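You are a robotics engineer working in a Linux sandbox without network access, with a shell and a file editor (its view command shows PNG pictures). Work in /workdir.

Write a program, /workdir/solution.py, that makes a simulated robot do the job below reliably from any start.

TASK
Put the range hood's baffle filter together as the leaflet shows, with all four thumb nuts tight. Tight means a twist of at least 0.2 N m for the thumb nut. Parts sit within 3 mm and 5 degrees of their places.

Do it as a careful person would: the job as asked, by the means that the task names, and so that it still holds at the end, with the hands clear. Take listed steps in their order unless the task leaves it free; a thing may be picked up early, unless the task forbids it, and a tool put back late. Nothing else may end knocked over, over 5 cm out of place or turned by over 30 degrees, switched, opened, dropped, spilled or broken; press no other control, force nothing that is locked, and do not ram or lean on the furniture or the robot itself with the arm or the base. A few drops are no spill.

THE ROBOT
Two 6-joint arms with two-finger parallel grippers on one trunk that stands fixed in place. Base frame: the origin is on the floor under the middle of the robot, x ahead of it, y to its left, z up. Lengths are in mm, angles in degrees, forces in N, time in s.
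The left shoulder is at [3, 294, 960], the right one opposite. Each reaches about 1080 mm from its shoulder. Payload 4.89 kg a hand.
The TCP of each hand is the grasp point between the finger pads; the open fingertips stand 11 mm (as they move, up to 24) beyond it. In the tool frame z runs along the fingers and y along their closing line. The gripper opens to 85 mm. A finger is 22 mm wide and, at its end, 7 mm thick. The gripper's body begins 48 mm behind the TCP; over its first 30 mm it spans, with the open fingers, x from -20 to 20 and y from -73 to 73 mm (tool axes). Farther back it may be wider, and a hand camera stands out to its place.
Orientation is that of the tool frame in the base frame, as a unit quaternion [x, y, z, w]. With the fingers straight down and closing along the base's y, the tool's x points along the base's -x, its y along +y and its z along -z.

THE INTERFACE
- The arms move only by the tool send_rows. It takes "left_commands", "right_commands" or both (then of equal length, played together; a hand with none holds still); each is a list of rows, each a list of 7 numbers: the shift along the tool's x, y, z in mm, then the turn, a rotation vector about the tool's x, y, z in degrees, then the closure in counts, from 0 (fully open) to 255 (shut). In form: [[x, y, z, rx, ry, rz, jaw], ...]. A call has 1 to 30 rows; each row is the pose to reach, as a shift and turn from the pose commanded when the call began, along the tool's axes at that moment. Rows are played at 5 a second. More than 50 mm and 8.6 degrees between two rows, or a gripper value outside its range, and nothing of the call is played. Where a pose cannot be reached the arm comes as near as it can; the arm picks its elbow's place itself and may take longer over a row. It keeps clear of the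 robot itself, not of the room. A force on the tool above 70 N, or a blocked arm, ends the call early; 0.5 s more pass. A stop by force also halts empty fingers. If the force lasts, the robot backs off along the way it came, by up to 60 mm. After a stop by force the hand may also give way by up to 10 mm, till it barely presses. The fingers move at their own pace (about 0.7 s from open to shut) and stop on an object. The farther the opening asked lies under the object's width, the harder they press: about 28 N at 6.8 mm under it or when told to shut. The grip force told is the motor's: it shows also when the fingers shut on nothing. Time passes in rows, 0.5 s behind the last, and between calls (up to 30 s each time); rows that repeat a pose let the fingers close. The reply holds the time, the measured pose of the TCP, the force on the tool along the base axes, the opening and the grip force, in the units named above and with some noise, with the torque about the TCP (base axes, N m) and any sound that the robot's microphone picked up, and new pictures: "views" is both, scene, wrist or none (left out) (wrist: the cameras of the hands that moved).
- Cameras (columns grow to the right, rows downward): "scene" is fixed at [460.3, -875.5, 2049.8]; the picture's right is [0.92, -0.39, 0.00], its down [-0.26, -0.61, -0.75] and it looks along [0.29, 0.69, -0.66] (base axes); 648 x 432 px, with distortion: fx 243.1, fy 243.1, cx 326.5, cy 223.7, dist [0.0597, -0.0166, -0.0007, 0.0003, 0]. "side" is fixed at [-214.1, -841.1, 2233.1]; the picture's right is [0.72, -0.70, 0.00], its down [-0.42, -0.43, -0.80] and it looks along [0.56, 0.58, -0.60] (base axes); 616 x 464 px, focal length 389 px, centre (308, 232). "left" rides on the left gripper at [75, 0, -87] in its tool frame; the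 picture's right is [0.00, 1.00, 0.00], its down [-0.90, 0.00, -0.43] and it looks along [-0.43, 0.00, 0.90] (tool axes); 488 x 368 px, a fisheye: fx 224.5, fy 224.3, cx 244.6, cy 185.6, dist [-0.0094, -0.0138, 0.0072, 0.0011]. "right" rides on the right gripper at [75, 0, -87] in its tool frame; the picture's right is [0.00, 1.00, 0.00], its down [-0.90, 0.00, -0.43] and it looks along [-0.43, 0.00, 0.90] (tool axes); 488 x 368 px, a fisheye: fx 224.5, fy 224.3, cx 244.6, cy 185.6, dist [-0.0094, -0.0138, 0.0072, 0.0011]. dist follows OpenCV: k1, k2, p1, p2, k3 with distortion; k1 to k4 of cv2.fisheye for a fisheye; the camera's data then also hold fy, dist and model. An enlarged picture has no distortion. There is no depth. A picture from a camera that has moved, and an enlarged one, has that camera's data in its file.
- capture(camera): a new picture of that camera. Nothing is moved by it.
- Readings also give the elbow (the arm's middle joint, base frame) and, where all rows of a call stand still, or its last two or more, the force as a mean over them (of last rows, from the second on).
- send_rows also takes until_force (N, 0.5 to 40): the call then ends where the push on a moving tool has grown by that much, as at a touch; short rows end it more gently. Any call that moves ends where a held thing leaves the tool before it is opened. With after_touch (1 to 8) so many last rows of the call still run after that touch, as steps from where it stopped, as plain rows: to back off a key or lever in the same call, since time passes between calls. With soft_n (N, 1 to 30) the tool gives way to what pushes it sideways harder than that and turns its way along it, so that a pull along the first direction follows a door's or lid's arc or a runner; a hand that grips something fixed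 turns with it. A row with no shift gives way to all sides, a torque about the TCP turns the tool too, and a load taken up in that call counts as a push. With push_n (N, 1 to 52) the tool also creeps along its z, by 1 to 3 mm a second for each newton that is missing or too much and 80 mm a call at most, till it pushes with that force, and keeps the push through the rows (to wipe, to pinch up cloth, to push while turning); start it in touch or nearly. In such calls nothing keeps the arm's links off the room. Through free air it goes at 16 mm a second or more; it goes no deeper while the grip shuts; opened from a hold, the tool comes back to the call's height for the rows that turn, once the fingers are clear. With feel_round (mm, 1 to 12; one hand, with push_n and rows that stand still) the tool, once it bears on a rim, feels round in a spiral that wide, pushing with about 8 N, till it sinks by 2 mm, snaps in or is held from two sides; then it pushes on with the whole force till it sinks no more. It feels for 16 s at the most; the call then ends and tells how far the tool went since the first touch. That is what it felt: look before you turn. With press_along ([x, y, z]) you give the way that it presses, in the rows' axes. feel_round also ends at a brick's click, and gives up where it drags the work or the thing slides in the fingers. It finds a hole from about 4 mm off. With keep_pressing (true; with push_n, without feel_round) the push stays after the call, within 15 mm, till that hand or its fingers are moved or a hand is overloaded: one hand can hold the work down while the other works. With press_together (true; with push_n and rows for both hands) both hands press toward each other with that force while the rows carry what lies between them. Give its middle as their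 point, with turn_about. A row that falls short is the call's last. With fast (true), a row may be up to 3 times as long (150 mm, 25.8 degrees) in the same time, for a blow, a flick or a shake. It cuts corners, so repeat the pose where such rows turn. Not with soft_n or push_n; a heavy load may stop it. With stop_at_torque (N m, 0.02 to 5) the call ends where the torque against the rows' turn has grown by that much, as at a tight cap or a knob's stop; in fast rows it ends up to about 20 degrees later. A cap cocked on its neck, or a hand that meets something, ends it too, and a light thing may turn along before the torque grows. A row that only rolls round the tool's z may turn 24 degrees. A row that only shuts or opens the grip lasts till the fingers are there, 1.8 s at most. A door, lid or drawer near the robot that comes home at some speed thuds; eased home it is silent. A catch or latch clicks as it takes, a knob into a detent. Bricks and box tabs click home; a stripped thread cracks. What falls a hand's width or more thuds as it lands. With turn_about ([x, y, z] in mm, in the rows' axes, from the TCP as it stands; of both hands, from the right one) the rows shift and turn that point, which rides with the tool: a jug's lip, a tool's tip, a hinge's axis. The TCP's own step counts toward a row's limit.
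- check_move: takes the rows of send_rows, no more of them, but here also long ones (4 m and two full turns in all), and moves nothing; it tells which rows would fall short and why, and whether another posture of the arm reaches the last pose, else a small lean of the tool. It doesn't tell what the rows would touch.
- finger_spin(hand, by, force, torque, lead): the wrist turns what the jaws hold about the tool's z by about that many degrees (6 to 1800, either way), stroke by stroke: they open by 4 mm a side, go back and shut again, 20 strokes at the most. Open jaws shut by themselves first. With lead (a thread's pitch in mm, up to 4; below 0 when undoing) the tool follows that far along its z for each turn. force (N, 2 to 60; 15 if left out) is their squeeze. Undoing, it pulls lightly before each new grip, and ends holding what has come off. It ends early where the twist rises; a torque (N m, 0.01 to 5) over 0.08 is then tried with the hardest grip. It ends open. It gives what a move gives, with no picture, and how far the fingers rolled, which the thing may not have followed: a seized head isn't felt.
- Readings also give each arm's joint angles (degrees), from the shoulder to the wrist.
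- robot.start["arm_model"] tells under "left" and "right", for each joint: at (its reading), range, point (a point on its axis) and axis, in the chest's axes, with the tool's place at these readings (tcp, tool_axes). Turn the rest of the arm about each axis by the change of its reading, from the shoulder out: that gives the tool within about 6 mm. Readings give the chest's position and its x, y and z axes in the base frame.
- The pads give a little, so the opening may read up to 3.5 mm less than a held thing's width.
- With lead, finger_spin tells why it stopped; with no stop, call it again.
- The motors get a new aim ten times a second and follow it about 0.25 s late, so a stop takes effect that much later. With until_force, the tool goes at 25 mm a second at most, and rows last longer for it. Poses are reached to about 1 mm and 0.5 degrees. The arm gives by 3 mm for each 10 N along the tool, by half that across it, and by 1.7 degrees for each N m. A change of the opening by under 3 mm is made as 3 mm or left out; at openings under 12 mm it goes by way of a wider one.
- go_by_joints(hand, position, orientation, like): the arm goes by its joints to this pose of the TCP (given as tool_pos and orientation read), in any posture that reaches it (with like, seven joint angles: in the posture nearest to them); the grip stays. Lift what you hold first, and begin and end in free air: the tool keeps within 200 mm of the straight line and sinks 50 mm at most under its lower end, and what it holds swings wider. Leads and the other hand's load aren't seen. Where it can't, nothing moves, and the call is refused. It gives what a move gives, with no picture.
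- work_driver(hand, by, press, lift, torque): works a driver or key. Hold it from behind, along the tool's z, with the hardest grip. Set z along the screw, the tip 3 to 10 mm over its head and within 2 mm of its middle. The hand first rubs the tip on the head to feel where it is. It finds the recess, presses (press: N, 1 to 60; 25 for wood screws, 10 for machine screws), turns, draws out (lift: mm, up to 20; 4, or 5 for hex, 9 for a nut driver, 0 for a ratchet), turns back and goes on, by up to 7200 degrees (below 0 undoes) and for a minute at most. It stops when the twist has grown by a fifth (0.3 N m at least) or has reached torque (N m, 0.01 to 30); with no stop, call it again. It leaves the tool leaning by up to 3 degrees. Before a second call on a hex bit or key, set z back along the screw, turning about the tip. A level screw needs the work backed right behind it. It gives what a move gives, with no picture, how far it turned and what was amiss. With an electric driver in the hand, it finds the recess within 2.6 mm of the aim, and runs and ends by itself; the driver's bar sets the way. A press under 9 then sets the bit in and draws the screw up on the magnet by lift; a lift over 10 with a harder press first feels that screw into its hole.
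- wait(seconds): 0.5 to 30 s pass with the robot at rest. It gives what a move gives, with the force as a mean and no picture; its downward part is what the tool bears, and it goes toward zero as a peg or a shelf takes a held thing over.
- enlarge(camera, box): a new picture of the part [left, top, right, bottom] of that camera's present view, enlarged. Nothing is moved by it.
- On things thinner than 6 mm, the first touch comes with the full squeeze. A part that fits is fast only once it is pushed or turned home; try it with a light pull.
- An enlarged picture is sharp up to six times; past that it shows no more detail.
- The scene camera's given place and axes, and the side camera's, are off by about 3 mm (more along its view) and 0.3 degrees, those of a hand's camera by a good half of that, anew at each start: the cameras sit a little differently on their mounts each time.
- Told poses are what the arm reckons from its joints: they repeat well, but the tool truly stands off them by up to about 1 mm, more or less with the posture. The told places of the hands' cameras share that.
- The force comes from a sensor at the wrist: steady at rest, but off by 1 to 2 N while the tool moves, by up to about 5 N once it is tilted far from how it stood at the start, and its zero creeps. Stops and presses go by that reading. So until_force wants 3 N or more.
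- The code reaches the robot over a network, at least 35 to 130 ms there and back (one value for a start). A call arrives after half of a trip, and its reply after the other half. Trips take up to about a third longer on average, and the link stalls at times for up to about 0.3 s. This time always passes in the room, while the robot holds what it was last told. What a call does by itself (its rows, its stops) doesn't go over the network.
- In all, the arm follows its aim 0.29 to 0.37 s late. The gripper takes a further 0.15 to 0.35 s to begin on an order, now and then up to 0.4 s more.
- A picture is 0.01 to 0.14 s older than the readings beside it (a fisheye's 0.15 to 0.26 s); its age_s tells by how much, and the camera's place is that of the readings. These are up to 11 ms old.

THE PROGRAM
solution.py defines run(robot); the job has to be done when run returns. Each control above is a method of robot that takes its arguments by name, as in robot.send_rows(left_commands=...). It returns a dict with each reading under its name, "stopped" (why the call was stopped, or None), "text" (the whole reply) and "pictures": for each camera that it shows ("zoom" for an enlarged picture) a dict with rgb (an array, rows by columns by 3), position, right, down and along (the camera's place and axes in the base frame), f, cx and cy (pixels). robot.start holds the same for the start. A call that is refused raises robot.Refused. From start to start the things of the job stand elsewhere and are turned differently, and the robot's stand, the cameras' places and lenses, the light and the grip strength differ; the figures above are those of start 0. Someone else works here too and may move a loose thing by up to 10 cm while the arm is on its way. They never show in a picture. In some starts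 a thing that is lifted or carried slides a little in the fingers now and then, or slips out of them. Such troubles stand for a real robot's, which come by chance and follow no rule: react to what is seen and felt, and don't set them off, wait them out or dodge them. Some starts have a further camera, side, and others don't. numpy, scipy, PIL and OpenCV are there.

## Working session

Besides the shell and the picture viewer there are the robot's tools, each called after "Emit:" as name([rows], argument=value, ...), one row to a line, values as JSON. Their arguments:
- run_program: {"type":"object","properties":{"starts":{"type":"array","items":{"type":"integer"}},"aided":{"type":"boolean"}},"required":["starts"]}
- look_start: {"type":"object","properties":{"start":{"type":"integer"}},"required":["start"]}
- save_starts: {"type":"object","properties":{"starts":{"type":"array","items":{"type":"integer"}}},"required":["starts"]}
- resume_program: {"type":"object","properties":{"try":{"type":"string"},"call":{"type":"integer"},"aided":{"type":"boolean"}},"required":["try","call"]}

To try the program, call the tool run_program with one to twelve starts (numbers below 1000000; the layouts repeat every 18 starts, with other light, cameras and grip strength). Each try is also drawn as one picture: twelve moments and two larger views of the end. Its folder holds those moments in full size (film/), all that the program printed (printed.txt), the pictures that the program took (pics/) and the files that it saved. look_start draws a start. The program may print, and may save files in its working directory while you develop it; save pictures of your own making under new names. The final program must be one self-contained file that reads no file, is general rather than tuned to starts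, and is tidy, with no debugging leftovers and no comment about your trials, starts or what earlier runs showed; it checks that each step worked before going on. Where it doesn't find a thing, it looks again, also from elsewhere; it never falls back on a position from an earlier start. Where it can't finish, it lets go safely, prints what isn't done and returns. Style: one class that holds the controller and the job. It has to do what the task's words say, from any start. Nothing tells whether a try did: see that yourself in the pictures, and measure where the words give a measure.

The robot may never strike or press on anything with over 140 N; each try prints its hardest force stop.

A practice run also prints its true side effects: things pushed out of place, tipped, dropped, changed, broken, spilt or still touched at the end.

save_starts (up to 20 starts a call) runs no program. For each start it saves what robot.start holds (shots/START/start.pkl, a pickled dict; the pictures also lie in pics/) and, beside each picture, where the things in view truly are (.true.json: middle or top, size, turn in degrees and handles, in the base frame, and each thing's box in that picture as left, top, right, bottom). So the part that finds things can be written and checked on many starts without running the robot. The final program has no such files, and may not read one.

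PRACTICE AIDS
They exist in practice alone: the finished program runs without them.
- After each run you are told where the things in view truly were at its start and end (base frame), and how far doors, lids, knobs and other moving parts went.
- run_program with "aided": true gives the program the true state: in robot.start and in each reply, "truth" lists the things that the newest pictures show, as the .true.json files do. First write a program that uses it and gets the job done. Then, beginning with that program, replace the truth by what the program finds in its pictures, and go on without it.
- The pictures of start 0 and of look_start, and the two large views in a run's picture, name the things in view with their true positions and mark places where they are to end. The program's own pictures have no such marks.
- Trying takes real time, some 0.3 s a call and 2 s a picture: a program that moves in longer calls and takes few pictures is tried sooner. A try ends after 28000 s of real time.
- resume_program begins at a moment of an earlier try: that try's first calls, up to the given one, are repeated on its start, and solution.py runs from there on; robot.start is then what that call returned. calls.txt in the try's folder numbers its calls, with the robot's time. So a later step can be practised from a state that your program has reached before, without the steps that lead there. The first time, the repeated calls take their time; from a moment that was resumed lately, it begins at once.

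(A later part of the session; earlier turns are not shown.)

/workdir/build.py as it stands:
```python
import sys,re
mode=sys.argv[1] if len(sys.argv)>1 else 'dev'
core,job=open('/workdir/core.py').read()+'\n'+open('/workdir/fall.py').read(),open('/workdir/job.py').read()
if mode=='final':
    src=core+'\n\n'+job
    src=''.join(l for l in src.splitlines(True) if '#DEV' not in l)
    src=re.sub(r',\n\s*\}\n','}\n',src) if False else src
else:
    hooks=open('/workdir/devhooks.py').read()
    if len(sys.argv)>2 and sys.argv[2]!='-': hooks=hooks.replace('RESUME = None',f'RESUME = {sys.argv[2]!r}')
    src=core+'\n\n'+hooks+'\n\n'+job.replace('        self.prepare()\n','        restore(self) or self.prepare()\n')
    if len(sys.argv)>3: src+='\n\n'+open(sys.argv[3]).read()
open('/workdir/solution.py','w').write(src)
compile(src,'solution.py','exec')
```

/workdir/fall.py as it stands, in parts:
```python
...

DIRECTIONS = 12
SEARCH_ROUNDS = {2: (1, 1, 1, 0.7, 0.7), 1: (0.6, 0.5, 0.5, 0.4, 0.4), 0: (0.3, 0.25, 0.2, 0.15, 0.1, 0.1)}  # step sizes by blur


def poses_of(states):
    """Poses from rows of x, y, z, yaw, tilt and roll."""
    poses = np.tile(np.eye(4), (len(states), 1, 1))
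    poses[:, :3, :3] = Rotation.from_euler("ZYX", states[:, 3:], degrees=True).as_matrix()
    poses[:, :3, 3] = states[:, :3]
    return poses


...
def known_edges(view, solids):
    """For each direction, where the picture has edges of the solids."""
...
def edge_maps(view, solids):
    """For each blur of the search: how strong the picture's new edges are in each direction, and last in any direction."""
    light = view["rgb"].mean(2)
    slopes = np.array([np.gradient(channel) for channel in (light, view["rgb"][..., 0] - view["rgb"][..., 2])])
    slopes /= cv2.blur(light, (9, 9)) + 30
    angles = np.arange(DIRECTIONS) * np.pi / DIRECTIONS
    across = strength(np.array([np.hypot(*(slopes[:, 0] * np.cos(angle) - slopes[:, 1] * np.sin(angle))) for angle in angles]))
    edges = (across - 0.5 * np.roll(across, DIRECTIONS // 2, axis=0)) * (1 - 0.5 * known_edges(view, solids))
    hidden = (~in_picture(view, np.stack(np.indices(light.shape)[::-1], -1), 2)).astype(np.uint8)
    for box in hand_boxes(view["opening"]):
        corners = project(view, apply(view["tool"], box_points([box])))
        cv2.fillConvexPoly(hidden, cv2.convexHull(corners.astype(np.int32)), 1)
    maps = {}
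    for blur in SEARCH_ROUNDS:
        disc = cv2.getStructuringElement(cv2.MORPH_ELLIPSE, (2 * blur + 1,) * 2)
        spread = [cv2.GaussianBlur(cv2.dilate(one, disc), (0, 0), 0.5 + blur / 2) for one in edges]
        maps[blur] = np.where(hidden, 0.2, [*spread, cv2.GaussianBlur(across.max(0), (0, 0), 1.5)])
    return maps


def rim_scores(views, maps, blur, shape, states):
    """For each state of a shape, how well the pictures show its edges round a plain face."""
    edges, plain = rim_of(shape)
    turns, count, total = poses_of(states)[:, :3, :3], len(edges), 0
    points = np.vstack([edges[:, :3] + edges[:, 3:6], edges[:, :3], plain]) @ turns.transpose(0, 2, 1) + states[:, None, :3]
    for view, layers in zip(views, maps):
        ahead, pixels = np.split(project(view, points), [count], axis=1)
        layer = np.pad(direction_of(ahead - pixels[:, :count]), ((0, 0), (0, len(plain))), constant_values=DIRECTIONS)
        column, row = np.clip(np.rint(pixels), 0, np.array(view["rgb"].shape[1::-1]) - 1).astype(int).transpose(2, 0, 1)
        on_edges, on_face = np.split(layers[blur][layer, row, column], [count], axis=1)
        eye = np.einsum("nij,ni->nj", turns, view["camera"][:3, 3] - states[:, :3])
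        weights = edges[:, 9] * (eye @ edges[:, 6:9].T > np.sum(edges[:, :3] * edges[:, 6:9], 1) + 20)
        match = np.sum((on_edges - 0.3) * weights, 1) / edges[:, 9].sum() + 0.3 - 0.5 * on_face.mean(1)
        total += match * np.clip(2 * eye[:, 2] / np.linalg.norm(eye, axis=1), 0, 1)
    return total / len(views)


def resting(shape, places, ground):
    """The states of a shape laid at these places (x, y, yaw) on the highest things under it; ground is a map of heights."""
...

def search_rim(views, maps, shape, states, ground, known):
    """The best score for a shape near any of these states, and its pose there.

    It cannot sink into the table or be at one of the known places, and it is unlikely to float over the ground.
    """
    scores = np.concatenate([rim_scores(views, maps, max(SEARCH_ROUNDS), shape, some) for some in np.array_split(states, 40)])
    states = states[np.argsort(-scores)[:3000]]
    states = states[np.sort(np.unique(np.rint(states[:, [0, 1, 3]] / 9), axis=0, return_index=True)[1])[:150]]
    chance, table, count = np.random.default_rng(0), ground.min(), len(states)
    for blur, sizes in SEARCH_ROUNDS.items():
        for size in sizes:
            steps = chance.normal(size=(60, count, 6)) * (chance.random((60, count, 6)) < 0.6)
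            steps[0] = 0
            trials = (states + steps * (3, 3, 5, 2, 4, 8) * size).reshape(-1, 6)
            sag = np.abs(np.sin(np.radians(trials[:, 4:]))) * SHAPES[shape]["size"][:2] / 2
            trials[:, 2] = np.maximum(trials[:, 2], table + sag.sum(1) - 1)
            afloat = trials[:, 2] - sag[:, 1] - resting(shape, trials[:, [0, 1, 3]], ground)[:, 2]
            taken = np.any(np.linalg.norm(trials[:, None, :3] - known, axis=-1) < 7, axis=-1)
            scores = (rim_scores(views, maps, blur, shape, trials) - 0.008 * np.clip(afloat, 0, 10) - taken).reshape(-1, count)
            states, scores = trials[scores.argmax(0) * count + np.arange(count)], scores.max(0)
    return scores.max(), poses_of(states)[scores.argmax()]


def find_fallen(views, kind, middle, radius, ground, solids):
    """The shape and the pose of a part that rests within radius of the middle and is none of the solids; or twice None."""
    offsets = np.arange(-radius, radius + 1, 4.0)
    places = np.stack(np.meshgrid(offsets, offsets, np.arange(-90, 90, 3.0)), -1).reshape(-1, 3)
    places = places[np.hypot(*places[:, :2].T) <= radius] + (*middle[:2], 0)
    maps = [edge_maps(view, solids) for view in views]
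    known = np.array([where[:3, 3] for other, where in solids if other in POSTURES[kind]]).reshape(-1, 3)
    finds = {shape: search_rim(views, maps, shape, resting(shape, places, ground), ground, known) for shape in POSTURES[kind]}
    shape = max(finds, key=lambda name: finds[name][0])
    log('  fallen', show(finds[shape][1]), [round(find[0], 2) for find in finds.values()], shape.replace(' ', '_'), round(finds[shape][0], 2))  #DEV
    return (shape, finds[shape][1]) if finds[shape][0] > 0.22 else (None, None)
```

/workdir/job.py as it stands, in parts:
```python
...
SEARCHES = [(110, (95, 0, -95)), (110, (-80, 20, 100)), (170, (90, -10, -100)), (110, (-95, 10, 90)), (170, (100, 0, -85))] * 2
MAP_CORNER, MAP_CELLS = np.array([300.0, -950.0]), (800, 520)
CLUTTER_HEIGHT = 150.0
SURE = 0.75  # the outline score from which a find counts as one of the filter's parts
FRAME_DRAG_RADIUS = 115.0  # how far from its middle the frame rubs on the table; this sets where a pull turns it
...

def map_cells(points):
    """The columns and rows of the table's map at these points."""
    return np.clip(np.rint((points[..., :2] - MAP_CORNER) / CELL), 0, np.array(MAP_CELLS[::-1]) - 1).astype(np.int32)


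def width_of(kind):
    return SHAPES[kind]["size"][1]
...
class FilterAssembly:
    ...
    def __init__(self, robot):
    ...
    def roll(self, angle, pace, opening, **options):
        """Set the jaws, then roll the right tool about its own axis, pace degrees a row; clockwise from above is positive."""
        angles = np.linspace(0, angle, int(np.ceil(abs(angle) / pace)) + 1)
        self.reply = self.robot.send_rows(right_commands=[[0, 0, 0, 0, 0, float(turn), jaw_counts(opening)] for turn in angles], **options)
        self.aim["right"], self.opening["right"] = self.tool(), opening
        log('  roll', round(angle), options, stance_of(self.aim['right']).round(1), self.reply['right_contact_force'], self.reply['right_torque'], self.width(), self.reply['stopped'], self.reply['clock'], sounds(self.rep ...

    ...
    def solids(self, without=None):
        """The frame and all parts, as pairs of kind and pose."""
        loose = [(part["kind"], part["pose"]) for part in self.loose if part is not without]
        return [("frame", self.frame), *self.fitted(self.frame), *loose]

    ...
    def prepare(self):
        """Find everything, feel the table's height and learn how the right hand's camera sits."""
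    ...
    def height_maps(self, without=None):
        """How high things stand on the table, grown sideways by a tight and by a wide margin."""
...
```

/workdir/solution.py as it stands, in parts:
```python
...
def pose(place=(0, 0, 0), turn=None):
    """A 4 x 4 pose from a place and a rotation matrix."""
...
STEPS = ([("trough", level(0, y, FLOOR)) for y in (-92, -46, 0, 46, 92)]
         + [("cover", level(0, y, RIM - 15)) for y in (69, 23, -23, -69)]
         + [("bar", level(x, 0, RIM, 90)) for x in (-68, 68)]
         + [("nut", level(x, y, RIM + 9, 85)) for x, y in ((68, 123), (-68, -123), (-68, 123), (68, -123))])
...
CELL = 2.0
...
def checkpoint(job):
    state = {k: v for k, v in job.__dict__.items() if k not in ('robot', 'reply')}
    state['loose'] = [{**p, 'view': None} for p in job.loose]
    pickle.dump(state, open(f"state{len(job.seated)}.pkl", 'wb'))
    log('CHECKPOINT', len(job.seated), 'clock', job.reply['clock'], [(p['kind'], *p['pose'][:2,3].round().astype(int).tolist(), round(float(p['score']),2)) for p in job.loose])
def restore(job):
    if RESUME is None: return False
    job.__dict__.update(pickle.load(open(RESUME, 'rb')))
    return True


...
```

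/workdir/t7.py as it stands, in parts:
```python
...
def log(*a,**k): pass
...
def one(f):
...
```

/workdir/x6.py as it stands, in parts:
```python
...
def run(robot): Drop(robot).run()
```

```bash
cd /workdir && sed -n 430,841p job.py
```

```text
    def free_spot(self, plan, here):
        """A clear place near here from which a part can go straight to the frame. A sliding part needs a clear way there."""
        hand, kind, sliding = plan["hand"], plan["kind"], plan["action"] == "slide nearer"
        maps, half = self.height_maps(without=plan["part"]), SHAPES[kind]["size"] * (0.5, 0.5, 0)
        tools, room = laying(kind, plan["shape"], plan["grip"])[::4], 0 if sliding else width_of(plan["shape"]) + 14
        moving = np.vstack([box_points([(-half, half)], (24, 4, 1)), *(apply(tool, hand_points(room)) for tool in tools)])
        gripping = apply(plain_grip(kind), hand_points(width_of(kind) + 14))
        (left, top), (right, bottom) = self.work_area.min((0, 1)), self.work_area.max((0, 1))
        yaws = (yaw_of(here),) if sliding else (0, 30, -30, 85, -85)
        best, least = plan["part"]["pose"], np.inf
        for x, y, yaw in itertools.product(np.arange(left, right, 16), np.arange(top, bottom, 16), yaws):
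            spot = level(x, y, self.table, yaw)
            cost = 0.05 * apart(spot, here) + 0.05 * abs(yaw - yaw_of(here))
            if cost >= least or self.on_frame(kind, spot) or not reaches("right", spot @ plain_grip(kind), 0.965):
                continue
            inside = all(cv2.pointPolygonTest(self.work_area, corner.tolist(), True) > -10 for corner in footprint(kind, spot))
            if inside and all(reaches(hand, spot @ tool, 0.985) and clears_counter(hand, spot @ tool) for tool in tools):
                passed = [here + share * (spot - here) for share in np.linspace(0.1, 1, 10)] if sliding else [spot]
                cost += 3 * (self.crowding(maps, apply(spot, gripping)) + max(self.crowding(maps, apply(at, moving)) for at in passed))
                if cost < least:
                    best, least = spot, cost
        log('spot', round(least, 1), show(best))  #DEV
        return best

    # ------------------------------------------------------------ taking and moving parts

    def holds(self, kind):
        return -5 < self.width() - width_of(kind) < 3

    def held_at(self, plan):
        """Where the right hand has the part."""
        return self.tool() @ np.linalg.inv(plan["grip"])

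    def close_in(self, plan, seat):
        """Look at the planned part from close above. Gives the plan made anew from that picture, if the part is still there."""
        old = plan["part"]
        x, y, _, yaw, pitch, _ = stance_of(plan["tool"])
        pitch = min(pitch, 24)
        view = self.look_from(level(x, y, self.table, yaw) @ downward(-pitch, 0, HOVER + 1.4 * pitch, 0, pitch), plan["hand"])
        self.forget(old)
        self.take_stock(view)
        for part in self.loose:
            if part["view"] is view and part["kind"] == old["kind"] and apart(part["pose"], old["pose"]) < 40:
                part["score"] = max(part["score"], old["score"])
                return self.plan_for(part, seat)
        seen = lying_at(view, old["kind"], old["pose"])  # close beside other things, a part has no outline of its own
        return None if seen is None else self.plan_for(self.remember(old["kind"], seen), seat)

    def slide_nearer(self, plan):
        """Press on the part with shut fingers and draw it to a free spot."""
        hand, tool, part = plan["hand"], plan["tool"], plan["part"]
        spot = self.free_spot(plan, part["pose"])
        log('slide', hand, plan['kind'], stance_of(tool).round(1), round(plan['cost'], 1), show(part['pose']))  #DEV
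        if self.travel(drawn_in(hand, raised(tool, CARRY)), hand, opening=0, hold=3):
            self.lower(raised(tool, 18), hand=hand)
            if 1 < self.lower(raised(tool, -5), hand=hand, pace=2, force=5) < 20:
                end = pose(spot[:3, 3] - part["pose"][:3, 3]) @ self.aim[hand]
                self.move(end, hand=hand, pace=8, push_n=6, press_along=[float(share) for share in -end[2, :3]])
                part["pose"] = self.on_table(self.tool(hand) @ np.linalg.inv(plan["grip"]))
        self.failed_grips.append(tool)
        self.rise(HOVER, hand)

    def grasp(self, plan):
        """Close the fingers on the part, and measure how they have it. Gives its pose as the camera sees it, or None."""
        kind, tool = plan["kind"], plan["tool"]
        lying = tool @ np.linalg.inv(plan["grip"])
        if not (self.travel(drawn_in("right", raised(tool, 55)), opening=plan["opening"])
                and self.move(drawn_in("right", raised(tool, 22)), pace=15, hold=2, views="wrist")
                and lying_at(self.view(), kind, lying) is not None and self.lower(tool) < 2.5):
            return None
        self.set_jaws(width_of(kind) - SQUEEZE, views="wrist")
        seen = lying_at(self.view(), kind, lying) if self.holds(kind) else None
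        if seen is not None:
            plan["grip"] = np.linalg.inv(level(*seen[:2, 3], self.table, yaw_of(seen))) @ self.tool()
        return seen

    def pick(self, plan):
        """Take the part and lift it. Tells whether the hand holds it."""
        kind = plan["kind"]
        log('pick', plan['kind'], plan['action'], stance_of(plan['grip']).round(1), round(plan['cost'], 1), show(plan['part']['pose']))  #DEV
        seen = self.grasp(plan)
        if seen is None:
            log('NOTE', 'nograsp')  #DEV
            self.failed_grips.append(plan["tool"])
            self.set_jaws(plan["opening"])
            self.rise(HOVER)
            if sum(apart(failed, plan["tool"]) < 30 for failed in self.failed_grips) > 2:
                self.forget(plan["part"])
                self.recover(plan, plan["part"]["pose"])
            return False
        self.forget(plan["part"])
        self.carried, seen_in_hand = plan, np.linalg.inv(self.tool()) @ seen
        self.rise(CARRY + plan["grip"][2, 3], pace=15, hold=2, views="wrist")
        if self.holds(kind):
            self.allow_for_slide(plan, self.tool() @ seen_in_hand)
            return True
        self.recover(plan, self.held_at(plan))
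        return False

    def allow_for_slide(self, plan, expected):
        """Correct the grip if the lifted part has slid between the pads; this shows best against the bare table."""
        found = fit(self.view(), plan["kind"], expected, (2, 0, 7, 0, 0, 0), (5, 0.5, 5, 0.1, 0.1, 0.3))
        slide = step_between(expected, found["pose"])[:3]
        log('  slid', round(found['quality'], 2), round(found['ends'], 2), slide.round(2), 'believed', self.held_at(plan)[:3].round(4).tolist(), fits=[found])  #DEV
        if found["quality"] > 0.4 and np.linalg.norm(slide) > 1.8:
            plan["grip"] = pose(-slide) @ plan["grip"]

    def lay_down(self, plan):
        """Lay the held part on a free spot of the table. Gives that spot; None if the part was lost on the way."""
        first, *others = laying(plan["kind"], plan["shape"], plan["grip"])
        for _ in range(3):
            spot = self.free_spot(plan, self.on_table(self.held_at(plan)))
            self.travel(drawn_in("right", raised(spot @ first, CARRY)), pace=30)
            if not self.holds(plan["shape"]):
                return None
            excess = self.lower(raised(spot @ first, 30), raised(spot @ first, -12), pace=3, force=5) - 12
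            if excess < 10:
                break
            cv2.fillConvexPoly(self.bare, map_cells(footprint(plan["kind"], spot)), 0)
        if others:
            self.move(*(raised(spot @ tool, excess) for tool in others), pace=6, until_force=20)
        self.carried = None
        self.set_jaws(width_of(plan["shape"]) + 10)
        self.move(drawn_in("right", moved(self.aim["right"], (0, 0, -30, 0, 0, 0))), pace=10)
        self.rise(HOVER)
        return spot

    def put_down(self, plan):
        spot = self.lay_down(plan)
        if spot is None:
            self.recover(plan, self.held_at(plan))
        else:
            self.remember(plan["kind"], spot)

    # ------------------------------------------------------------ getting a fallen part back

    def recover(self, plan, where):
        """Find a part that came down there or a little way back, and see to it that it lies on the table, right way up."""
        log('NOTE', 'recover')  #DEV
        kind, origin, self.carried = plan["kind"], plan["part"]["pose"], None
        landing = where = pose(where[:3, 3] + (origin - where)[:3, 3] * 40 / max(apart(origin, where), 40))
        wanted, sound = len(self.known(kind)) + 1, list(self.loose)
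        self.rise(HOVER)
        if kind == "nut":
            self.take_stock(self.look_from(downward(*where[:2, 3], self.table + 160)))
            return

        def strays():
            return [part for part in self.loose if part["kind"] in POSTURES[kind]
                    and all(apart(part["pose"], old["pose"]) > 6 for old in sound)]

        for radius, turns in SEARCHES:
            views = [self.look_from(level(*where[:2, 3], self.table, turn) @ downward(-20, 0, 60 + radius)) for turn in turns]
            self.follow_frame(views[1], reach=8)
            self.take_stock(views[1])
            hints = [part["pose"] for part in strays() if part["score"] > SURE]
            self.forget(*strays())
            shape, fallen = self.find_fallen(views, kind, where, radius)
            if fallen is None:
                if not hints and radius > SEARCHES[0][0]:
                    self.survey(LOOKOUTS + MORE_LOOKOUTS, until=lambda: any(part["score"] > SURE for part in strays()))
                    hints = [part["pose"] for part in strays() if part["score"] > SURE]
                where = min(hints, key=lambda hint: apart(hint, landing), default=landing)
                continue
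            found = "cover" if shape == "cover" and any(shows_holes(view, fallen) for view in views) else kind
            flat = fallen[2, 3] < self.table + 3
            if shape != found or not flat or self.on_frame(found, fallen):
                where = self.retrieve(found, shape, self.on_table(fallen) if flat else fallen)
                continue
            sound.append(self.remember(found, fallen))
            if len(self.known(kind)) >= wanted:
                return
            where = landing
        raise Unfinished(f"a {kind} that slipped from the fingers was not got back")

    def find_fallen(self, views, kind, where, radius):
        return find_fallen(views, kind, where[:3, 3], radius, self.table + self.height_maps()[1], self.solids())

    def ways_to_retrieve(self, kind, shape, where):
        """Grips on a part in this shape and pose. Held by its end, one that is upside down can be turned over."""
        inverted = shape != kind and shape in POSTURES
        grips = [(grip_on(shape, offset, pitch), shape if inverted else kind, DETOUR * inverted + 0.15 * abs(offset) + 0.3 * pitch)
                 for offset, pitch in itertools.product((0, 22, -22, 44, -44), (0, 10, 20, 30))]
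        if inverted:
            grips.append((raised(grip_on(shape, 58, 36), -3), kind, 0))
        for turn, room, (grip, laid_as, cost) in itertools.product((0, 180), (5, 10, 18), grips):
            tool = where @ level(0, 0, 0, turn) @ grip
            if reaches("right", tool):
                yield {"action": "lift nearer", "hand": "right", "kind": laid_as, "shape": shape, "part": {"pose": self.on_table(where)},
                       "tool": tool, "grip": grip, "opening": width_of(shape) + room, "cost": cost - 0.5 * room}

    def retrieve(self, kind, shape, where):
        """Take a part from where it lies, however tilted, and lay it on the table. Gives the place to look for it next."""
        maps = self.height_maps()
        plan = min(self.ways_to_retrieve(kind, shape, where), default=None,
                   key=lambda plan: plan["cost"] + self.hindrance(maps, plan["tool"], plan["opening"]))
        if plan is None:
            return where
        log('retrieve', plan['kind'], shape, stance_of(plan['tool']).round(1), stance_of(plan['grip']).round(1), plan['opening'], round(self.hindrance(maps, plan["tool"], plan["opening"]), 1))  #DEV
        before = moved(plan["tool"], (0, 0, -30, 0, 0, 0))
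        self.travel(drawn_in("right", raised(before, 35)), opening=plan["opening"])
        if self.lower(before, plan["tool"], pace=3) < 6:
            self.set_jaws(width_of(shape) - SQUEEZE)
            if self.holds(shape) and self.rise(HOVER, pace=5, until_force=12):
                self.carried = plan
                spot = self.lay_down(plan)
                return self.held_at(plan) if spot is None else spot
            self.set_jaws(plan["opening"])
        log('NOTE', 'noretrieve')  #DEV
        self.failed_grips.append(plan["tool"])
        self.rise(HOVER, pace=10)
        return where

    # ------------------------------------------------------------ seating parts

    def line_up(self, plan, seat, height):
        """Bring the held part over its seat, that high over the table, and measure the frame from there."""
        target = raised(self.frame @ seat, height - seat[2, 3]) @ plan["grip"]
        if not (self.travel(drawn_in("right", target), pace=30, hold=2, views="wrist") and self.holds(plan["kind"])):
            return False
        view = self.view()
        log('  lined', 'believed', self.held_at(plan)[:3].round(4).tolist())  #DEV
        return self.follow_frame(view, [(plan["kind"], self.held_at(plan))])

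    def enter_channel(self, plan, seat):
        """Put a trough's or cover's near end in first, draw it to the rail, and let the far end down.

        Beside a neighbour it is let go a little high, where the fingers' ribs still clear that. Tells whether it went in.
        """
        kind, grip = plan["kind"], plan["grip"]
        end = SHAPES[kind]["size"][0] / 2

        def with_near_end(shift, height, tilt):
            return self.frame @ seat @ pose((shift - end, 0, height - seat[2, 3]), rotation([0, -tilt, 0])) @ pose((end, 0, 0)) @ grip

        ribs = apply(grip, [(x, 0, fingertip(self.width()) - RIB_SETBACK) for x in (-7, 7)])
        beside = any(other == kind and apart(at, seat) < 50 for other, at in self.seated)
        gap = max(SHAPES[kind]["size"][2] - ribs[:, 2].min(), 0) if beside else -1.5
        self.move(with_near_end(4, RIM + 8, 8), pace=5)
        short = self.lower(with_near_end(4, RIM - 5, 8), pace=2)
        log('tilted', round(short, 2))  #DEV
        if short > 2.5:
            return False
        self.move(with_near_end(-0.8, RIM - 5, 8), pace=1.5)
        short = self.lower(with_near_end(-0.8, RIM - 5, 0), with_near_end(-0.3, seat[2, 3] + gap, 0), pace=1.5) + gap
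        log('insert', kind, 'gap', round(gap, 2), 'short', round(short, 2))  #DEV
        return short < max(gap, 0) + 2.5

    def enter_on_studs(self, plan, seat):
        """Lower a bar over its studs, or a nut to the thread and start it there. Tells whether it went on."""
        kind, home = plan["kind"], self.frame @ seat @ plan["grip"]
        self.move(raised(home, ENTRY[kind] - seat[2, 3]), hold=1)
        short = self.lower(raised(home, -4), pace=1.5) - 4
        if kind == "nut" and THREAD_START + 1.2 < short < THREAD_START + 7:
            log('NOTE', 'round', round(short, 1))  #DEV
            self.move(hold=3, push_n=6, feel_round=3)
            short = self.tool()[2, 3] - home[2, 3]
        log('insert', kind, 'gap', 0, 'short', round(short, 2), step_between(home, self.tool()).round(2))  #DEV
        return short < THREAD_START + 2 and (kind == "bar" or self.start_thread(plan))

    def start_thread(self, plan):
        """Give the held nut half a turn under a light push. Tells whether it then holds against a light pull."""
        axis = self.held_at(plan)[:3, 3]
        self.move(*(swung(self.aim["right"], axis, -angle) for angle in range(29, 175, 29)), push_n=5)
        height = self.tool()[2, 3]
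        self.move(raised(self.aim["right"], 7), pace=0.6, until_force=4)
        return self.tool()[2, 3] < height + 3

    def twist(self, start, angle, pace, torque):
        """From this tool pose grip the nut, turn it on, let go and roll back. Tells whether the twist reached that torque."""
        self.move(start)
        self.roll(angle, pace, 0, stop_at_torque=torque)
        reached = "torque" in (self.reply["stopped"] or "") and self.holds("nut")
        self.roll(yaw_of(self.aim["right"]) - yaw_of(start), 24, width_of("nut") + 10)
        return reached

    def screw_down(self, nut):
        """Turn a started nut down to its seat and tighten it. Tells whether the twist was felt."""
        start = raised(nut, 1.5) @ grip_on("nut")
        self.set_jaws(width_of("nut") + 10)
        self.travel(start, pace=10)
        return any(self.twist(start, 192, 16, SEATED_TWIST) and any(self.twist(start, 60, 3, torque) for torque in TIGHT_TWISTS)
                   for _ in range(16))

    def heights(self, kind, where):
        """How far over that place the part is felt, at each of its spots."""
        return np.array([self.feel(apply(where, (along, 0, TOP[kind]))) for along in TOUCH_SPOTS[kind]])

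    def finish_nut(self, place, seat):
        """Tighten the nut that has been started at this place. Tells whether it is tight on its seat, or has come off."""
        nut = level(*place[:2], self.table + seat[2, 3], yaw_of(self.frame @ seat))
        for _ in range(3):
            tight = self.screw_down(nut)
            self.move(raised(self.aim["right"], 32), pace=10)
            excess = self.heights("nut", nut)[0]
            if excess < -3 or tight and excess < 2.2:
                return excess >= -3
            self.find_frame()
            nut = self.frame @ seat
        raise Unfinished("a nut would not turn tight")

    def insert(self, plan, seat, nudge):
        """Put the held part on its seat and let go. Tells whether it is then felt to sit there; if not, it is loose again."""
        kind = plan["kind"]
        enter = self.enter_channel if kind in ("trough", "cover") else self.enter_on_studs
        entered = self.line_up(plan, seat, CARRY) and self.line_up(plan, seat, ENTRY[kind]) and enter(plan, seat @ level(*nudge, 0))
        where, held = self.held_at(plan), self.holds(kind)
        if held and not entered:
            self.rise(CARRY + 25 + plan["grip"][2, 3], pace=10)
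            self.put_down(plan)
            return False
        self.carried = None
        if apart(where, self.frame @ seat) < 10:
            if kind == "nut":
                if held and self.finish_nut(where[:3, 3], seat):
                    return True
            else:
                self.set_jaws(width_of(kind) + 4)
                self.move(raised(self.aim["right"], 32), pace=10)
                if np.all(np.abs(self.heights(kind, self.frame @ seat)) < 2.2):
                    return True
        self.recover(plan, where)
        return False

    def pull_frame(self, kind):
        """Pull the frame by its near bar, no farther than the hand needs to reach all seats of this kind."""
        way = (ARM_BASE["right"] - self.frame[:3, 3]) * (1, 1, 0)
        goals = []
        for distance, swing in itertools.product(range(10, 120, 2), np.linspace(-0.2, 0.5, 8)):
            turn = min(distance * swing, 18)
            goal = pose(way / np.linalg.norm(way) * distance) @ self.frame @ level(0, 0, 0, turn)
            if all(seats_with(goal, seat, plain_grip(kind), 0.975) for other, seat in STEPS if other == kind):
                bumps = sum(overlap(footprint("frame", goal, 20), footprint(part["kind"], part["pose"])) for part in self.loose)
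                goals.append((distance + 1.5 * abs(turn) + 40 * bumps, distance, turn, goal))
        bars = [seat for other, seat in self.seated if other == "bar"]
        if not goals or not bars:
            raise Unfinished("the frame is out of reach")
        _, distance, turn, goal = min(goals, key=lambda entry: entry[0])
        lever = FRAME_DRAG_RADIUS ** 2 * np.radians(turn) / distance
        handle = bars[0] @ grip_on("bar", -min((0, 46, 92), key=lambda between_pins: abs(between_pins - lever)))
        log('pull', distance, turn, show(goal))  #DEV
        self.travel(raised(self.frame @ handle, 40), opening=width_of("bar") + 6)
        if self.lower(self.frame @ handle, pace=3) < 2.5:
            self.set_jaws(width_of("bar") - SQUEEZE)
            if self.move(goal @ handle, pace=3, until_force=25):
                self.frame = goal
            self.set_jaws(width_of("bar") + 6)
        self.move(raised(self.aim["right"], 40), pace=10)

    def bring_within_reach(self, kind, seat):
        for _ in range(4):
            if any(seats_with(self.frame, seat, grip_on(kind, *how), 0.984) for how in seating_grips(kind)):
                return
            self.pull_frame(kind)
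            self.find_frame()
        raise Unfinished("the frame could not be brought within reach")

    # ------------------------------------------------------------ the steps

    def fit_part(self, kind, seat):
        """Get one part of this kind onto the seat."""
        nudges = itertools.cycle(NUDGES)
        for _ in range(20):
            self.bring_within_reach(kind, seat)
            plan = self.close_in(self.plan_next(kind, seat), seat)
            if plan is None:
                continue
            if plan["action"] == "slide nearer":
                self.slide_nearer(plan)
            elif not self.pick(plan):
                continue
            elif plan["action"] == "lift nearer":
                self.put_down(plan)
            elif self.insert(plan, seat, next(nudges)):
                return
            else:
                log('TROUBLE')  #DEV
                self.find_frame()
        raise Unfinished(f"a {kind} could not be seated")

    def assemble(self):
        self.prepare()
        for kind, seat in STEPS[len(self.seated):]:
            checkpoint(self)  #DEV
            self.fit_part(kind, seat)
            self.seated.append((kind, seat))
            self.find_frame()
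        checkpoint(self)  #DEV

    def withdraw(self):
        """Lay down what is still held, and take the hands clear."""
        if self.carried and self.holds(self.carried["shape"]):
            self.rise(CARRY + 25 + self.carried["grip"][2, 3], pace=10)
            self.put_down(self.carried)
        self.set_jaws(self.width() + 4)
        self.travel(PARKED["right"])

    def run(self):
        for stage in (self.assemble, self.withdraw):
            try:
                stage()
            except (Unfinished, self.robot.Refused) as trouble:
                print(f"Stopped: {trouble}")
        missing = collections.Counter(kind for kind, _ in STEPS[len(self.seated):])
        if missing:
            print("Not done:", ", ".join(f"{count} x {kind}" for kind, count in missing.items()), "still to be fitted.")
        else:
            print("The filter is put together, and all four nuts are tight.")


def run(robot):
    FilterAssembly(robot).run()
```

```bash
cd /workdir && cat devhooks.py; echo ------; cat t7.py; echo ------; cat t9.py; echo -----; cat x6.py; echo ----; cat sm.py; free -m; nproc
```

```text
import pickle, os, re
np.set_printoptions(suppress=True, linewidth=250)
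_D = {'n': 0, 'fits': {}, 'job': None}
RESUME = None
def show(w): return np.round(np.r_[w[:3,3],step_between(level(0,0,0,yaw_of(w)),w)[3:5],yaw_of(w)],2)
def sounds(reply):
    return [l for l in reply['text'].split('\n') if re.search('sound|heard|microphone|short|leant|touch(ed|es) ', l, re.I)] or ''
def log(*a, fits=None):
    with open('log.txt', 'a') as f: print(re.sub(r' +',' ',re.sub(r'np.float\d+\(([^)]*)\)',r'\1',' '.join(map(str,a)))).replace('the force on the tool changed by as much as was asked; the commanded pose now lies on the row\'s line, as far along as the tool got','TOUCH'), file=f)
    if fits:
        with open('fits.pkl', 'ab') as f: pickle.dump((_D['n'], a[0], fits), f)
def keep_view(job, view, picture):
    _D['n'] += 1
    os.makedirs('views', exist_ok=True)
    pickle.dump({**view, 'rgb': np.asarray(picture['rgb']), 'truth': job.reply.get('truth'), 'frame': job.frame, 'seated': list(job.seated), 'table': job.table}, open(f"views/{_D['n']:03d}.pkl", 'wb'))
    log(' view', _D['n'])
def checkpoint(job):
    state = {k: v for k, v in job.__dict__.items() if k not in ('robot', 'reply')}
    state['loose'] = [{**p, 'view': None} for p in job.loose]
    pickle.dump(state, open(f"state{len(job.seated)}.pkl", 'wb'))
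    log('CHECKPOINT', len(job.seated), 'clock', job.reply['clock'], [(p['kind'], *p['pose'][:2,3].round().astype(int).tolist(), round(float(p['score']),2)) for p in job.loose])
def restore(job):
    if RESUME is None: return False
    job.__dict__.update(pickle.load(open(RESUME, 'rb')))
    return True
------
import sys,time,os
os.environ['OMP_NUM_THREADS']='1'
from dev import *
cv2.setNumThreads(1)
from dev import show
def log(*a,**k): pass
exec(open('job.py').read().replace('#DEV',''))
P={'damp':0.5,'end':1.7,'foot':0.8,'gap':20,'base':0.3,'thick':3,'roll':8,'face':2}
for a in sys.argv[1:]:
    if '=' in a: k,v=a.split('='); P[k]=eval(v)
exec(open('fall.py').read())
SR=search_rim
def cases():
    last=None
    for f in sorted(glob.glob('runs/026_*/case*.pkl')):
        c=pickle.load(open(f,'rb')); t=c['truth']
        if not t or t['centre']==last or np.linalg.norm(np.array(t['centre'][:2])-c['where'][:2,3])>c['radius']: continue
        last=t['centre']; yield f
def one(f):
    c=pickle.load(open(f,'rb')); t=c['truth']
    views=[load(f'{os.path.dirname(f)}/views/{n:03d}.pkl') for n in c['views']]
    job=FilterAssembly.__new__(FilterAssembly); job.frame=c['frame']; job.seated=c['seated']; job.table=c['table']; job.bare=np.zeros(MAP_CELLS,np.uint8)
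    job.loose=[{'kind':k,'pose':p,'score':.9,'view':None} for k,p in c['loose']]
    old=list(job.loose); job.take_stock(views[-1])
    kind=c['kind']
    like=lambda k: k==kind or (kind=='cover' and k=='trough')
    fresh=[p for p in job.loose if like(p['kind']) and all(apart(p['pose'],o['pose'])>6 for o in old)]
    job.forget(*fresh)
    solids=[('frame',job.frame),*job.fitted(job.frame),*((p['kind'],p['pose']) for p in job.loose)]
    t0=time.time()
    if 'false' in sys.argv:
        r=[r for r in pickle.load(open('t7b.pkl','rb')) if r[0]==f][0]; _,p,sh=max(r[1],key=lambda x:x[0])
        if 'edge' not in sh: solids.append((sh,p))
    finds=[]
    global search_rim
    def spy(*a):
        r=SR(*a); finds.append((*r,a[2])); return r
    search_rim=spy
    find_fallen(views,kind,c['where'][:3,3],c['radius'],c['heights']+c['table'],solids)
    err=[np.linalg.norm(apply(p,(0,0,SHAPES[s]['size'][2]/2))-t['centre']) for _,p,s in finds]
    best=int(np.argmax([x[0]*1 for i,x in enumerate(finds)]))
    return f,finds,err[best]<7,'%s %s %s tilt %d z %d fresh %d | '%('ok ' if err[best]<7 else 'BAD',f[14:-4],kind,t['tilt'],t['centre'][2],len(fresh))+' '.join('%s%.2f e%.0f r%.0f;'%('*' if i==best else '',x[0],e,np.degrees(np.arcsin(x[1][2,1]))) for i,(x,e) in enumerate(zip(finds,err)))+' %.0fs'%(time.time()-t0)
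if __name__=='__main__':
    import multiprocessing as mp
    fs=[f for f in cases() if not any(a.startswith('only') for a in sys.argv) or any(a[4:] in f for a in sys.argv if a.startswith('only'))]
    with mp.Pool(2) as pool: R=pool.map(one,fs,1)
    pickle.dump(R,open('t7.pkl','wb'))
    for r in R:
        if 'all' in sys.argv or not r[2]: print(r[3])
    print(sum(r[2] for r in R),'of',len(R))
------
import sys,resource
sys.argv=sys.argv[:1]
from t7 import *
print('base',resource.getrusage(0).ru_maxrss//1024)
print(one('runs/026_start39/case042.pkl')[3]); print(resource.getrusage(0).ru_maxrss//1024)
-----
NAMES={'trough':'trough','cover':'cover','bar':'clamp bar'}
class Drop(FilterAssembly):
    rng=None; drops={}
    def line_up(self, plan, seat, height):
        if self.rng is None: self.rng=np.random.default_rng(int(abs(self.frame[0,3]*1000))%100000)
        n=len(self.seated)
        if height==CARRY and plan['kind']!='nut' and self.drops.get(n,0)<1:
            self.drops[n]=1
            target=raised(self.frame@seat,height-seat[2,3])@plan['grip']
            a,b=stance_of(self.aim['right']),stance_of(target)
            count=int(np.ceil(max(np.linalg.norm((b-a)[:3])/30,np.linalg.norm((b-a)[3:])/6)))
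            k=int(self.rng.integers(max(1,count//3),count+3))
            w=width_of(plan['kind'])
            rows=[[*map(float,step_between(self.aim['right'],downward(*(a+(b-a)*min(1,(i+1)/count))))),jaw_counts(w-8 if i<k else w+6)] for i in range(k+2)]
            self.reply=self.robot.send_rows(right_commands=rows[:30]); self.aim['right']=self.tool()
            self.set_jaws(w-8)
            log('NOTE','DROP')
            return False
        return super().line_up(plan,seat,height)
    def find_fallen(self,views,kind,where,radius):
        first=_D['n']-2
        T=[t for t in self.reply.get('truth') or [] if NAMES[kind] in t['name']]
        known=[w for k,w in self.fitted(self.frame) if k==kind]+[p['pose'] for p in self.loose if p['kind']==kind]
        t=max(T,key=lambda t:min([np.linalg.norm(np.array(t['centre'])-w[:3,3]-(0,0,7)) for w in known]+[300]),default=None)
        pickle.dump({'views':[first,first+1,first+2],'kind':kind,'where':where,'radius':radius,'truth':t,'heights':self.height_maps()[1].astype(np.uint8),'table':self.table,'frame':self.frame,'seated':list(self.seated),'loose':[(p['kind'],p['pose']) for p in self.loose]},open(f'case{first:03d}.pkl','wb'))
        shape,found=super().find_fallen(views,kind,where,radius)
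        err=99 if found is None or t is None else np.linalg.norm(apply(found,(0,0,SHAPES[shape]['size'][2]/2))-t['centre'])
        log('TRUTH',t and t['centre'],t and t['yaw'],t and t['tilt'],'err',round(err,1))
        log('NOTE','t%s'%(t and t['tilt']),'e%d'%err,shape and shape[0]+shape[-1])
        return shape,found
del STEPS[11:]
def run(robot): Drop(robot).run()
----
import sys,glob,re
for run in sorted(glob.glob(f'/workdir/runs/{sys.argv[1]}*'),key=lambda r:int(r.split('start')[-1])):
    out=[];view=0;clock=0
    try: L=open(run+'/log.txt').read().split('\n')
    except FileNotFoundError: continue
    for l in L:
        w=l.split()
        if not w: continue
        if w[0]=='view': view=int(w[1])
        if w[0]=='CHECKPOINT': out.append(f'|{w[1]}'); clock=w[3]
        elif w[0]=='pick': out.append('p' if w[2]=='seat' else 'r')
        elif w[0]=='slide': out.append('S'+w[1][0])
        elif w[0]=='slid':
            v=[float(x) for x in re.search(r'\[(.*?)\]',l).group(1).split()]
            if max(map(abs,v))>1.2 or float(w[1])<.4: out.append('d(%s %.1f,%.1f)'%(w[1],v[0],v[2]))
        elif w[0]=='tilted' and float(w[1])>1.5: out.append('T'+w[1])
        elif w[0]=='insert': out.append('i%.0f'%float(re.search(r'short (\S+)',l).group(1)))
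        elif w[0]=='TROUBLE': out.append(f'TROUBLE@{view}')
        elif w[0]=='feel' and abs(float(w[1]))>1: out.append('f'+w[1])
        elif w[0]=='retrieve': out.append('R')
        elif w[0]=='fallen': out.append('F'+w[-1])
        elif w[0]=='pull': out.append('PULL')
        elif w[0]=='under' and float(w[1])<.35: out.append('u'+w[1])
        elif w[0]=='NOTE' and w[1]!='recover': out.append('<'+' '.join(w[1:])+(f'@{view}>' if w[1]!='DROP' else '>'))
        if re.search("sound|heard|microphone",l,re.I): out.append(f'SOUND@{view}')
        if re.search("leant",l,re.I): out.append(f'LEANT@{view}')
        if w[0]=='move' and 'None' not in l and 'TOUCH' not in l: out.append(f'STOP@{view}')
    print(run.split('/')[-1],' '.join(out),'t',clock,'views',view)
               total        used        free      shared  buff/cache   available
Mem:            3984         383        2973          13         868        3601
Swap:              0           0           0
2
```

```bash
cd /workdir && cp fall.py old/fall_028.py && cp job.py old/job_028.py && cp core.py old/core_028.py && python3 - <<'EOF'
s=open('fall.py').read()
s=s.replace("""        maps[blur] = np.where(hidden, 0.2, [*spread, cv2.GaussianBlur(across.max(0), (0, 0), 1.5)])
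""","""        maps[blur] = np.where(hidden, 0.2, [*spread, cv2.GaussianBlur(across.max(0), (0, 0), 1.5)]).astype(np.float16)
""")
s=s.replace("""np.split(layers[blur][layer, row, column], [count], axis=1)""","""np.split(layers[blur][layer, row, column].astype(float), [count], axis=1)""")
s=s.replace('''def search_rim(views, maps, shape, states, ground, known):
    """The best score for a shape near any of these states, and its pose there.
''','''def search_rim(views, maps, shape, places, ground, known):
    """The best score for a shape near any of these places, and its pose there.
''')
s=s.replace("""    scores = np.concatenate([rim_scores(views, maps, max(SEARCH_ROUNDS), shape, some) for some in np.array_split(states, 40)])
    states = states[np.argsort(-scores)[:3000]]
""","""    scores = np.concatenate([rim_scores(views, maps, max(SEARCH_ROUNDS), shape, resting(shape, some, ground)) for some in batches(places)])
    states = resting(shape, places[np.argsort(-scores)[:3000]], ground)
""")
s=s.replace("""            scores = (rim_scores(views, maps, blur, shape, trials) - 0.008 * np.clip(afloat, 0, 10) - taken).reshape(-1, count)
""","""            scores = np.concatenate([rim_scores(views, maps, blur, shape, some) for some in batches(trials)])
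            scores = (scores - 0.008 * np.clip(afloat, 0, 10) - taken).reshape(-1, count)
""")
s=s.replace("search_rim(views, maps, shape, resting(shape, places, ground), ground, known)","search_rim(views, maps, shape, places, ground, known)")
s=s.replace('''def poses_of(states):''','''def batches(rows, size=500):
    return (rows[first:first + size] for first in range(0, len(rows), size))


def poses_of(states):''')
open('fall.py','w').write(s)
EOF
time python3 t9.py
```

```text
base 96
ok  39/case042 trough tilt 90 z 776 fresh 0 | 0.16 e134 r22; 0.17 e9 r17; *0.37 e2 r1; 24s
266
real	0m27.467s
user	0m27.232s
sys	0m0.208s
```

```bash
cd /workdir && python3 - <<'EOF'
s=open('fall.py').read()
s=s.replace("angles = np.arange(DIRECTIONS) * np.pi / DIRECTIONS","angles = np.linspace(0, np.pi, DIRECTIONS, endpoint=False, dtype=np.float32)")
s=s.replace("edges = (across - 0.5 * np.roll(across, DIRECTIONS // 2, axis=0)) * (1 - 0.5 * known_edges(view, solids))",
"edges = across - 0.5 * np.roll(across, DIRECTIONS // 2, axis=0)\n    edges[known_edges(view, solids) > 0] /= 2")
open('fall.py','w').write(s)
EOF
python3 -c "import numpy; print(numpy.__version__)"; time python3 t9.py
cat > t10.py <<'EOF'
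import sys,cProfile,pstats
sys.argv=sys.argv[:1]
from t7 import *
cProfile.run("one('runs/026_start39/case042.pkl')",'p.out')
pstats.Stats('p.out').sort_stats('tottime').print_stats(12)
EOF
python3 t10.py | tail -22
```

```text
2.3.5
base 96
ok  39/case042 trough tilt 90 z 776 fresh 0 | 0.16 e134 r22; 0.17 e9 r17; *0.37 e2 r1; 25s
214
Sat Dec 26 17:42:59 2026    p.out

         2149476 function calls (2149466 primitive calls) in 28.833 seconds

   Ordered by: internal time
   List reduced from 394 to 12 due to restriction <12>

   ncalls  tottime  percall  cumtime  percall filename:lineno(function)
    10113   12.507    0.001   13.592    0.001 /workdir/core.py:264(project)
     2904    4.406    0.002   24.117    0.008 <string>:69(rim_scores)
     1584    1.692    0.001    1.692    0.001 {warpAffine}
     2907    1.614    0.001    1.717    0.001 <string>:12(poses_of)
     8766    1.219    0.000    1.278    0.000 <string>:31(direction_of)
    64811    0.758    0.000    0.758    0.000 {method 'reduce' of 'numpy.ufunc' objects}
    43881    0.657    0.000    0.657    0.000 {method 'astype' of 'numpy.ndarray' objects}
     1299    0.466    0.000    0.466    0.000 {blur}
     2091    0.454    0.000    0.899    0.000 <string>:86(resting)


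real	0m28.490s
user	0m28.314s
sys	0m0.164s
```

```bash
cd /workdir && python3 - <<'EOF'
s=open('fall.py').read()
s=s.replace('''DIRECTIONS = 12
''','''MAP_CORNER, MAP_CELLS = np.array([300.0, -950.0]), (800, 520)
DIRECTIONS = 12
''')
s=s.replace('''def batches(rows''','''def map_cells(points):
    """The columns and rows of the table's map at these points."""
    return np.clip(np.rint((points[..., :2] - MAP_CORNER) / CELL), 0, np.array(MAP_CELLS[::-1]) - 1).astype(np.int32)


def batches(rows''')
s=s.replace('''    shape = max(finds, key=lambda name: finds[name][0])
''','''    shape = max(finds, key=lambda name: finds[name][0] + 0.03 * (name == kind))
''')
s=s.replace("finds[shape][0] > 0.22","finds[shape][0] > 0.19")
open('fall.py','w').write(s)
s=open('job.py').read()
s=s.replace('''MAP_CORNER, MAP_CELLS = np.array([300.0, -950.0]), (800, 520)
''','')
s=s.replace('''def map_cells(points):
    """The columns and rows of the table's map at these points."""
    return np.clip(np.rint((points[..., :2] - MAP_CORNER) / CELL), 0, np.array(MAP_CELLS[::-1]) - 1).astype(np.int32)


''','')
s=s.replace("shape, fallen = self.find_fallen(views, kind, where, radius)","shape, fallen = find_fallen(views, kind, where[:3, 3], radius, self.table + self.height_maps()[1], self.solids())")
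s=s.replace('''    def find_fallen(self, views, kind, where, radius):
        return find_fallen(views, kind, where[:3, 3], radius, self.table + self.height_maps()[1], self.solids())

''','')
s=s.replace("        for kind, seat in STEPS[len(self.seated):]:\n            checkpoint","        for kind, seat in STEPS:\n            checkpoint")
open('job.py','w').write(s)
s=open('build.py').read()
s=s.replace("""job.replace('        self.prepare()\\n','        restore(self) or self.prepare()\\n')""","""job.replace('        self.prepare()\\n        for kind, seat in STEPS:','        restore(self) or self.prepare()\\n        for kind, seat in STEPS[len(self.seated):]:')""")
open('build.py','w').write(s)
s=open('x6.py').read()
s=s.replace('''    def find_fallen(self,views,kind,where,radius):
''','''    def __init__(self,robot):
        super().__init__(robot)
        global find_fallen
        self.ff=find_fallen; find_fallen=self.find_fallen
    def find_fallen(self,views,kind,middle,radius,ground,solids):
        where=pose(middle)
''').replace("super().find_fallen(views,kind,where,radius)","self.ff(views,kind,middle,radius,ground,solids)")
s=s.replace("del STEPS[11:]","def checkpoint(job): log('CHECKPOINT', len(job.seated), 'clock', job.reply['clock'])\ndel STEPS[11:]")
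open('x6.py','w').write(s)
EOF
cat build.py | grep restore; python3 build.py dev && grep -n "restore(self)" solution.py; (time python3 t7.py) 2>&1 | tail
```

```text
    src=core+'\n\n'+hooks+'\n\n'+job.replace('        self.prepare()\n        for kind, seat in STEPS:','        restore(self) or self.prepare()\n        for kind, seat in STEPS[len(self.seated):]:')
1504:        restore(self) or self.prepare()
51 of 51

real	6m57.185s
user	13m36.126s
sys	0m2.621s
```

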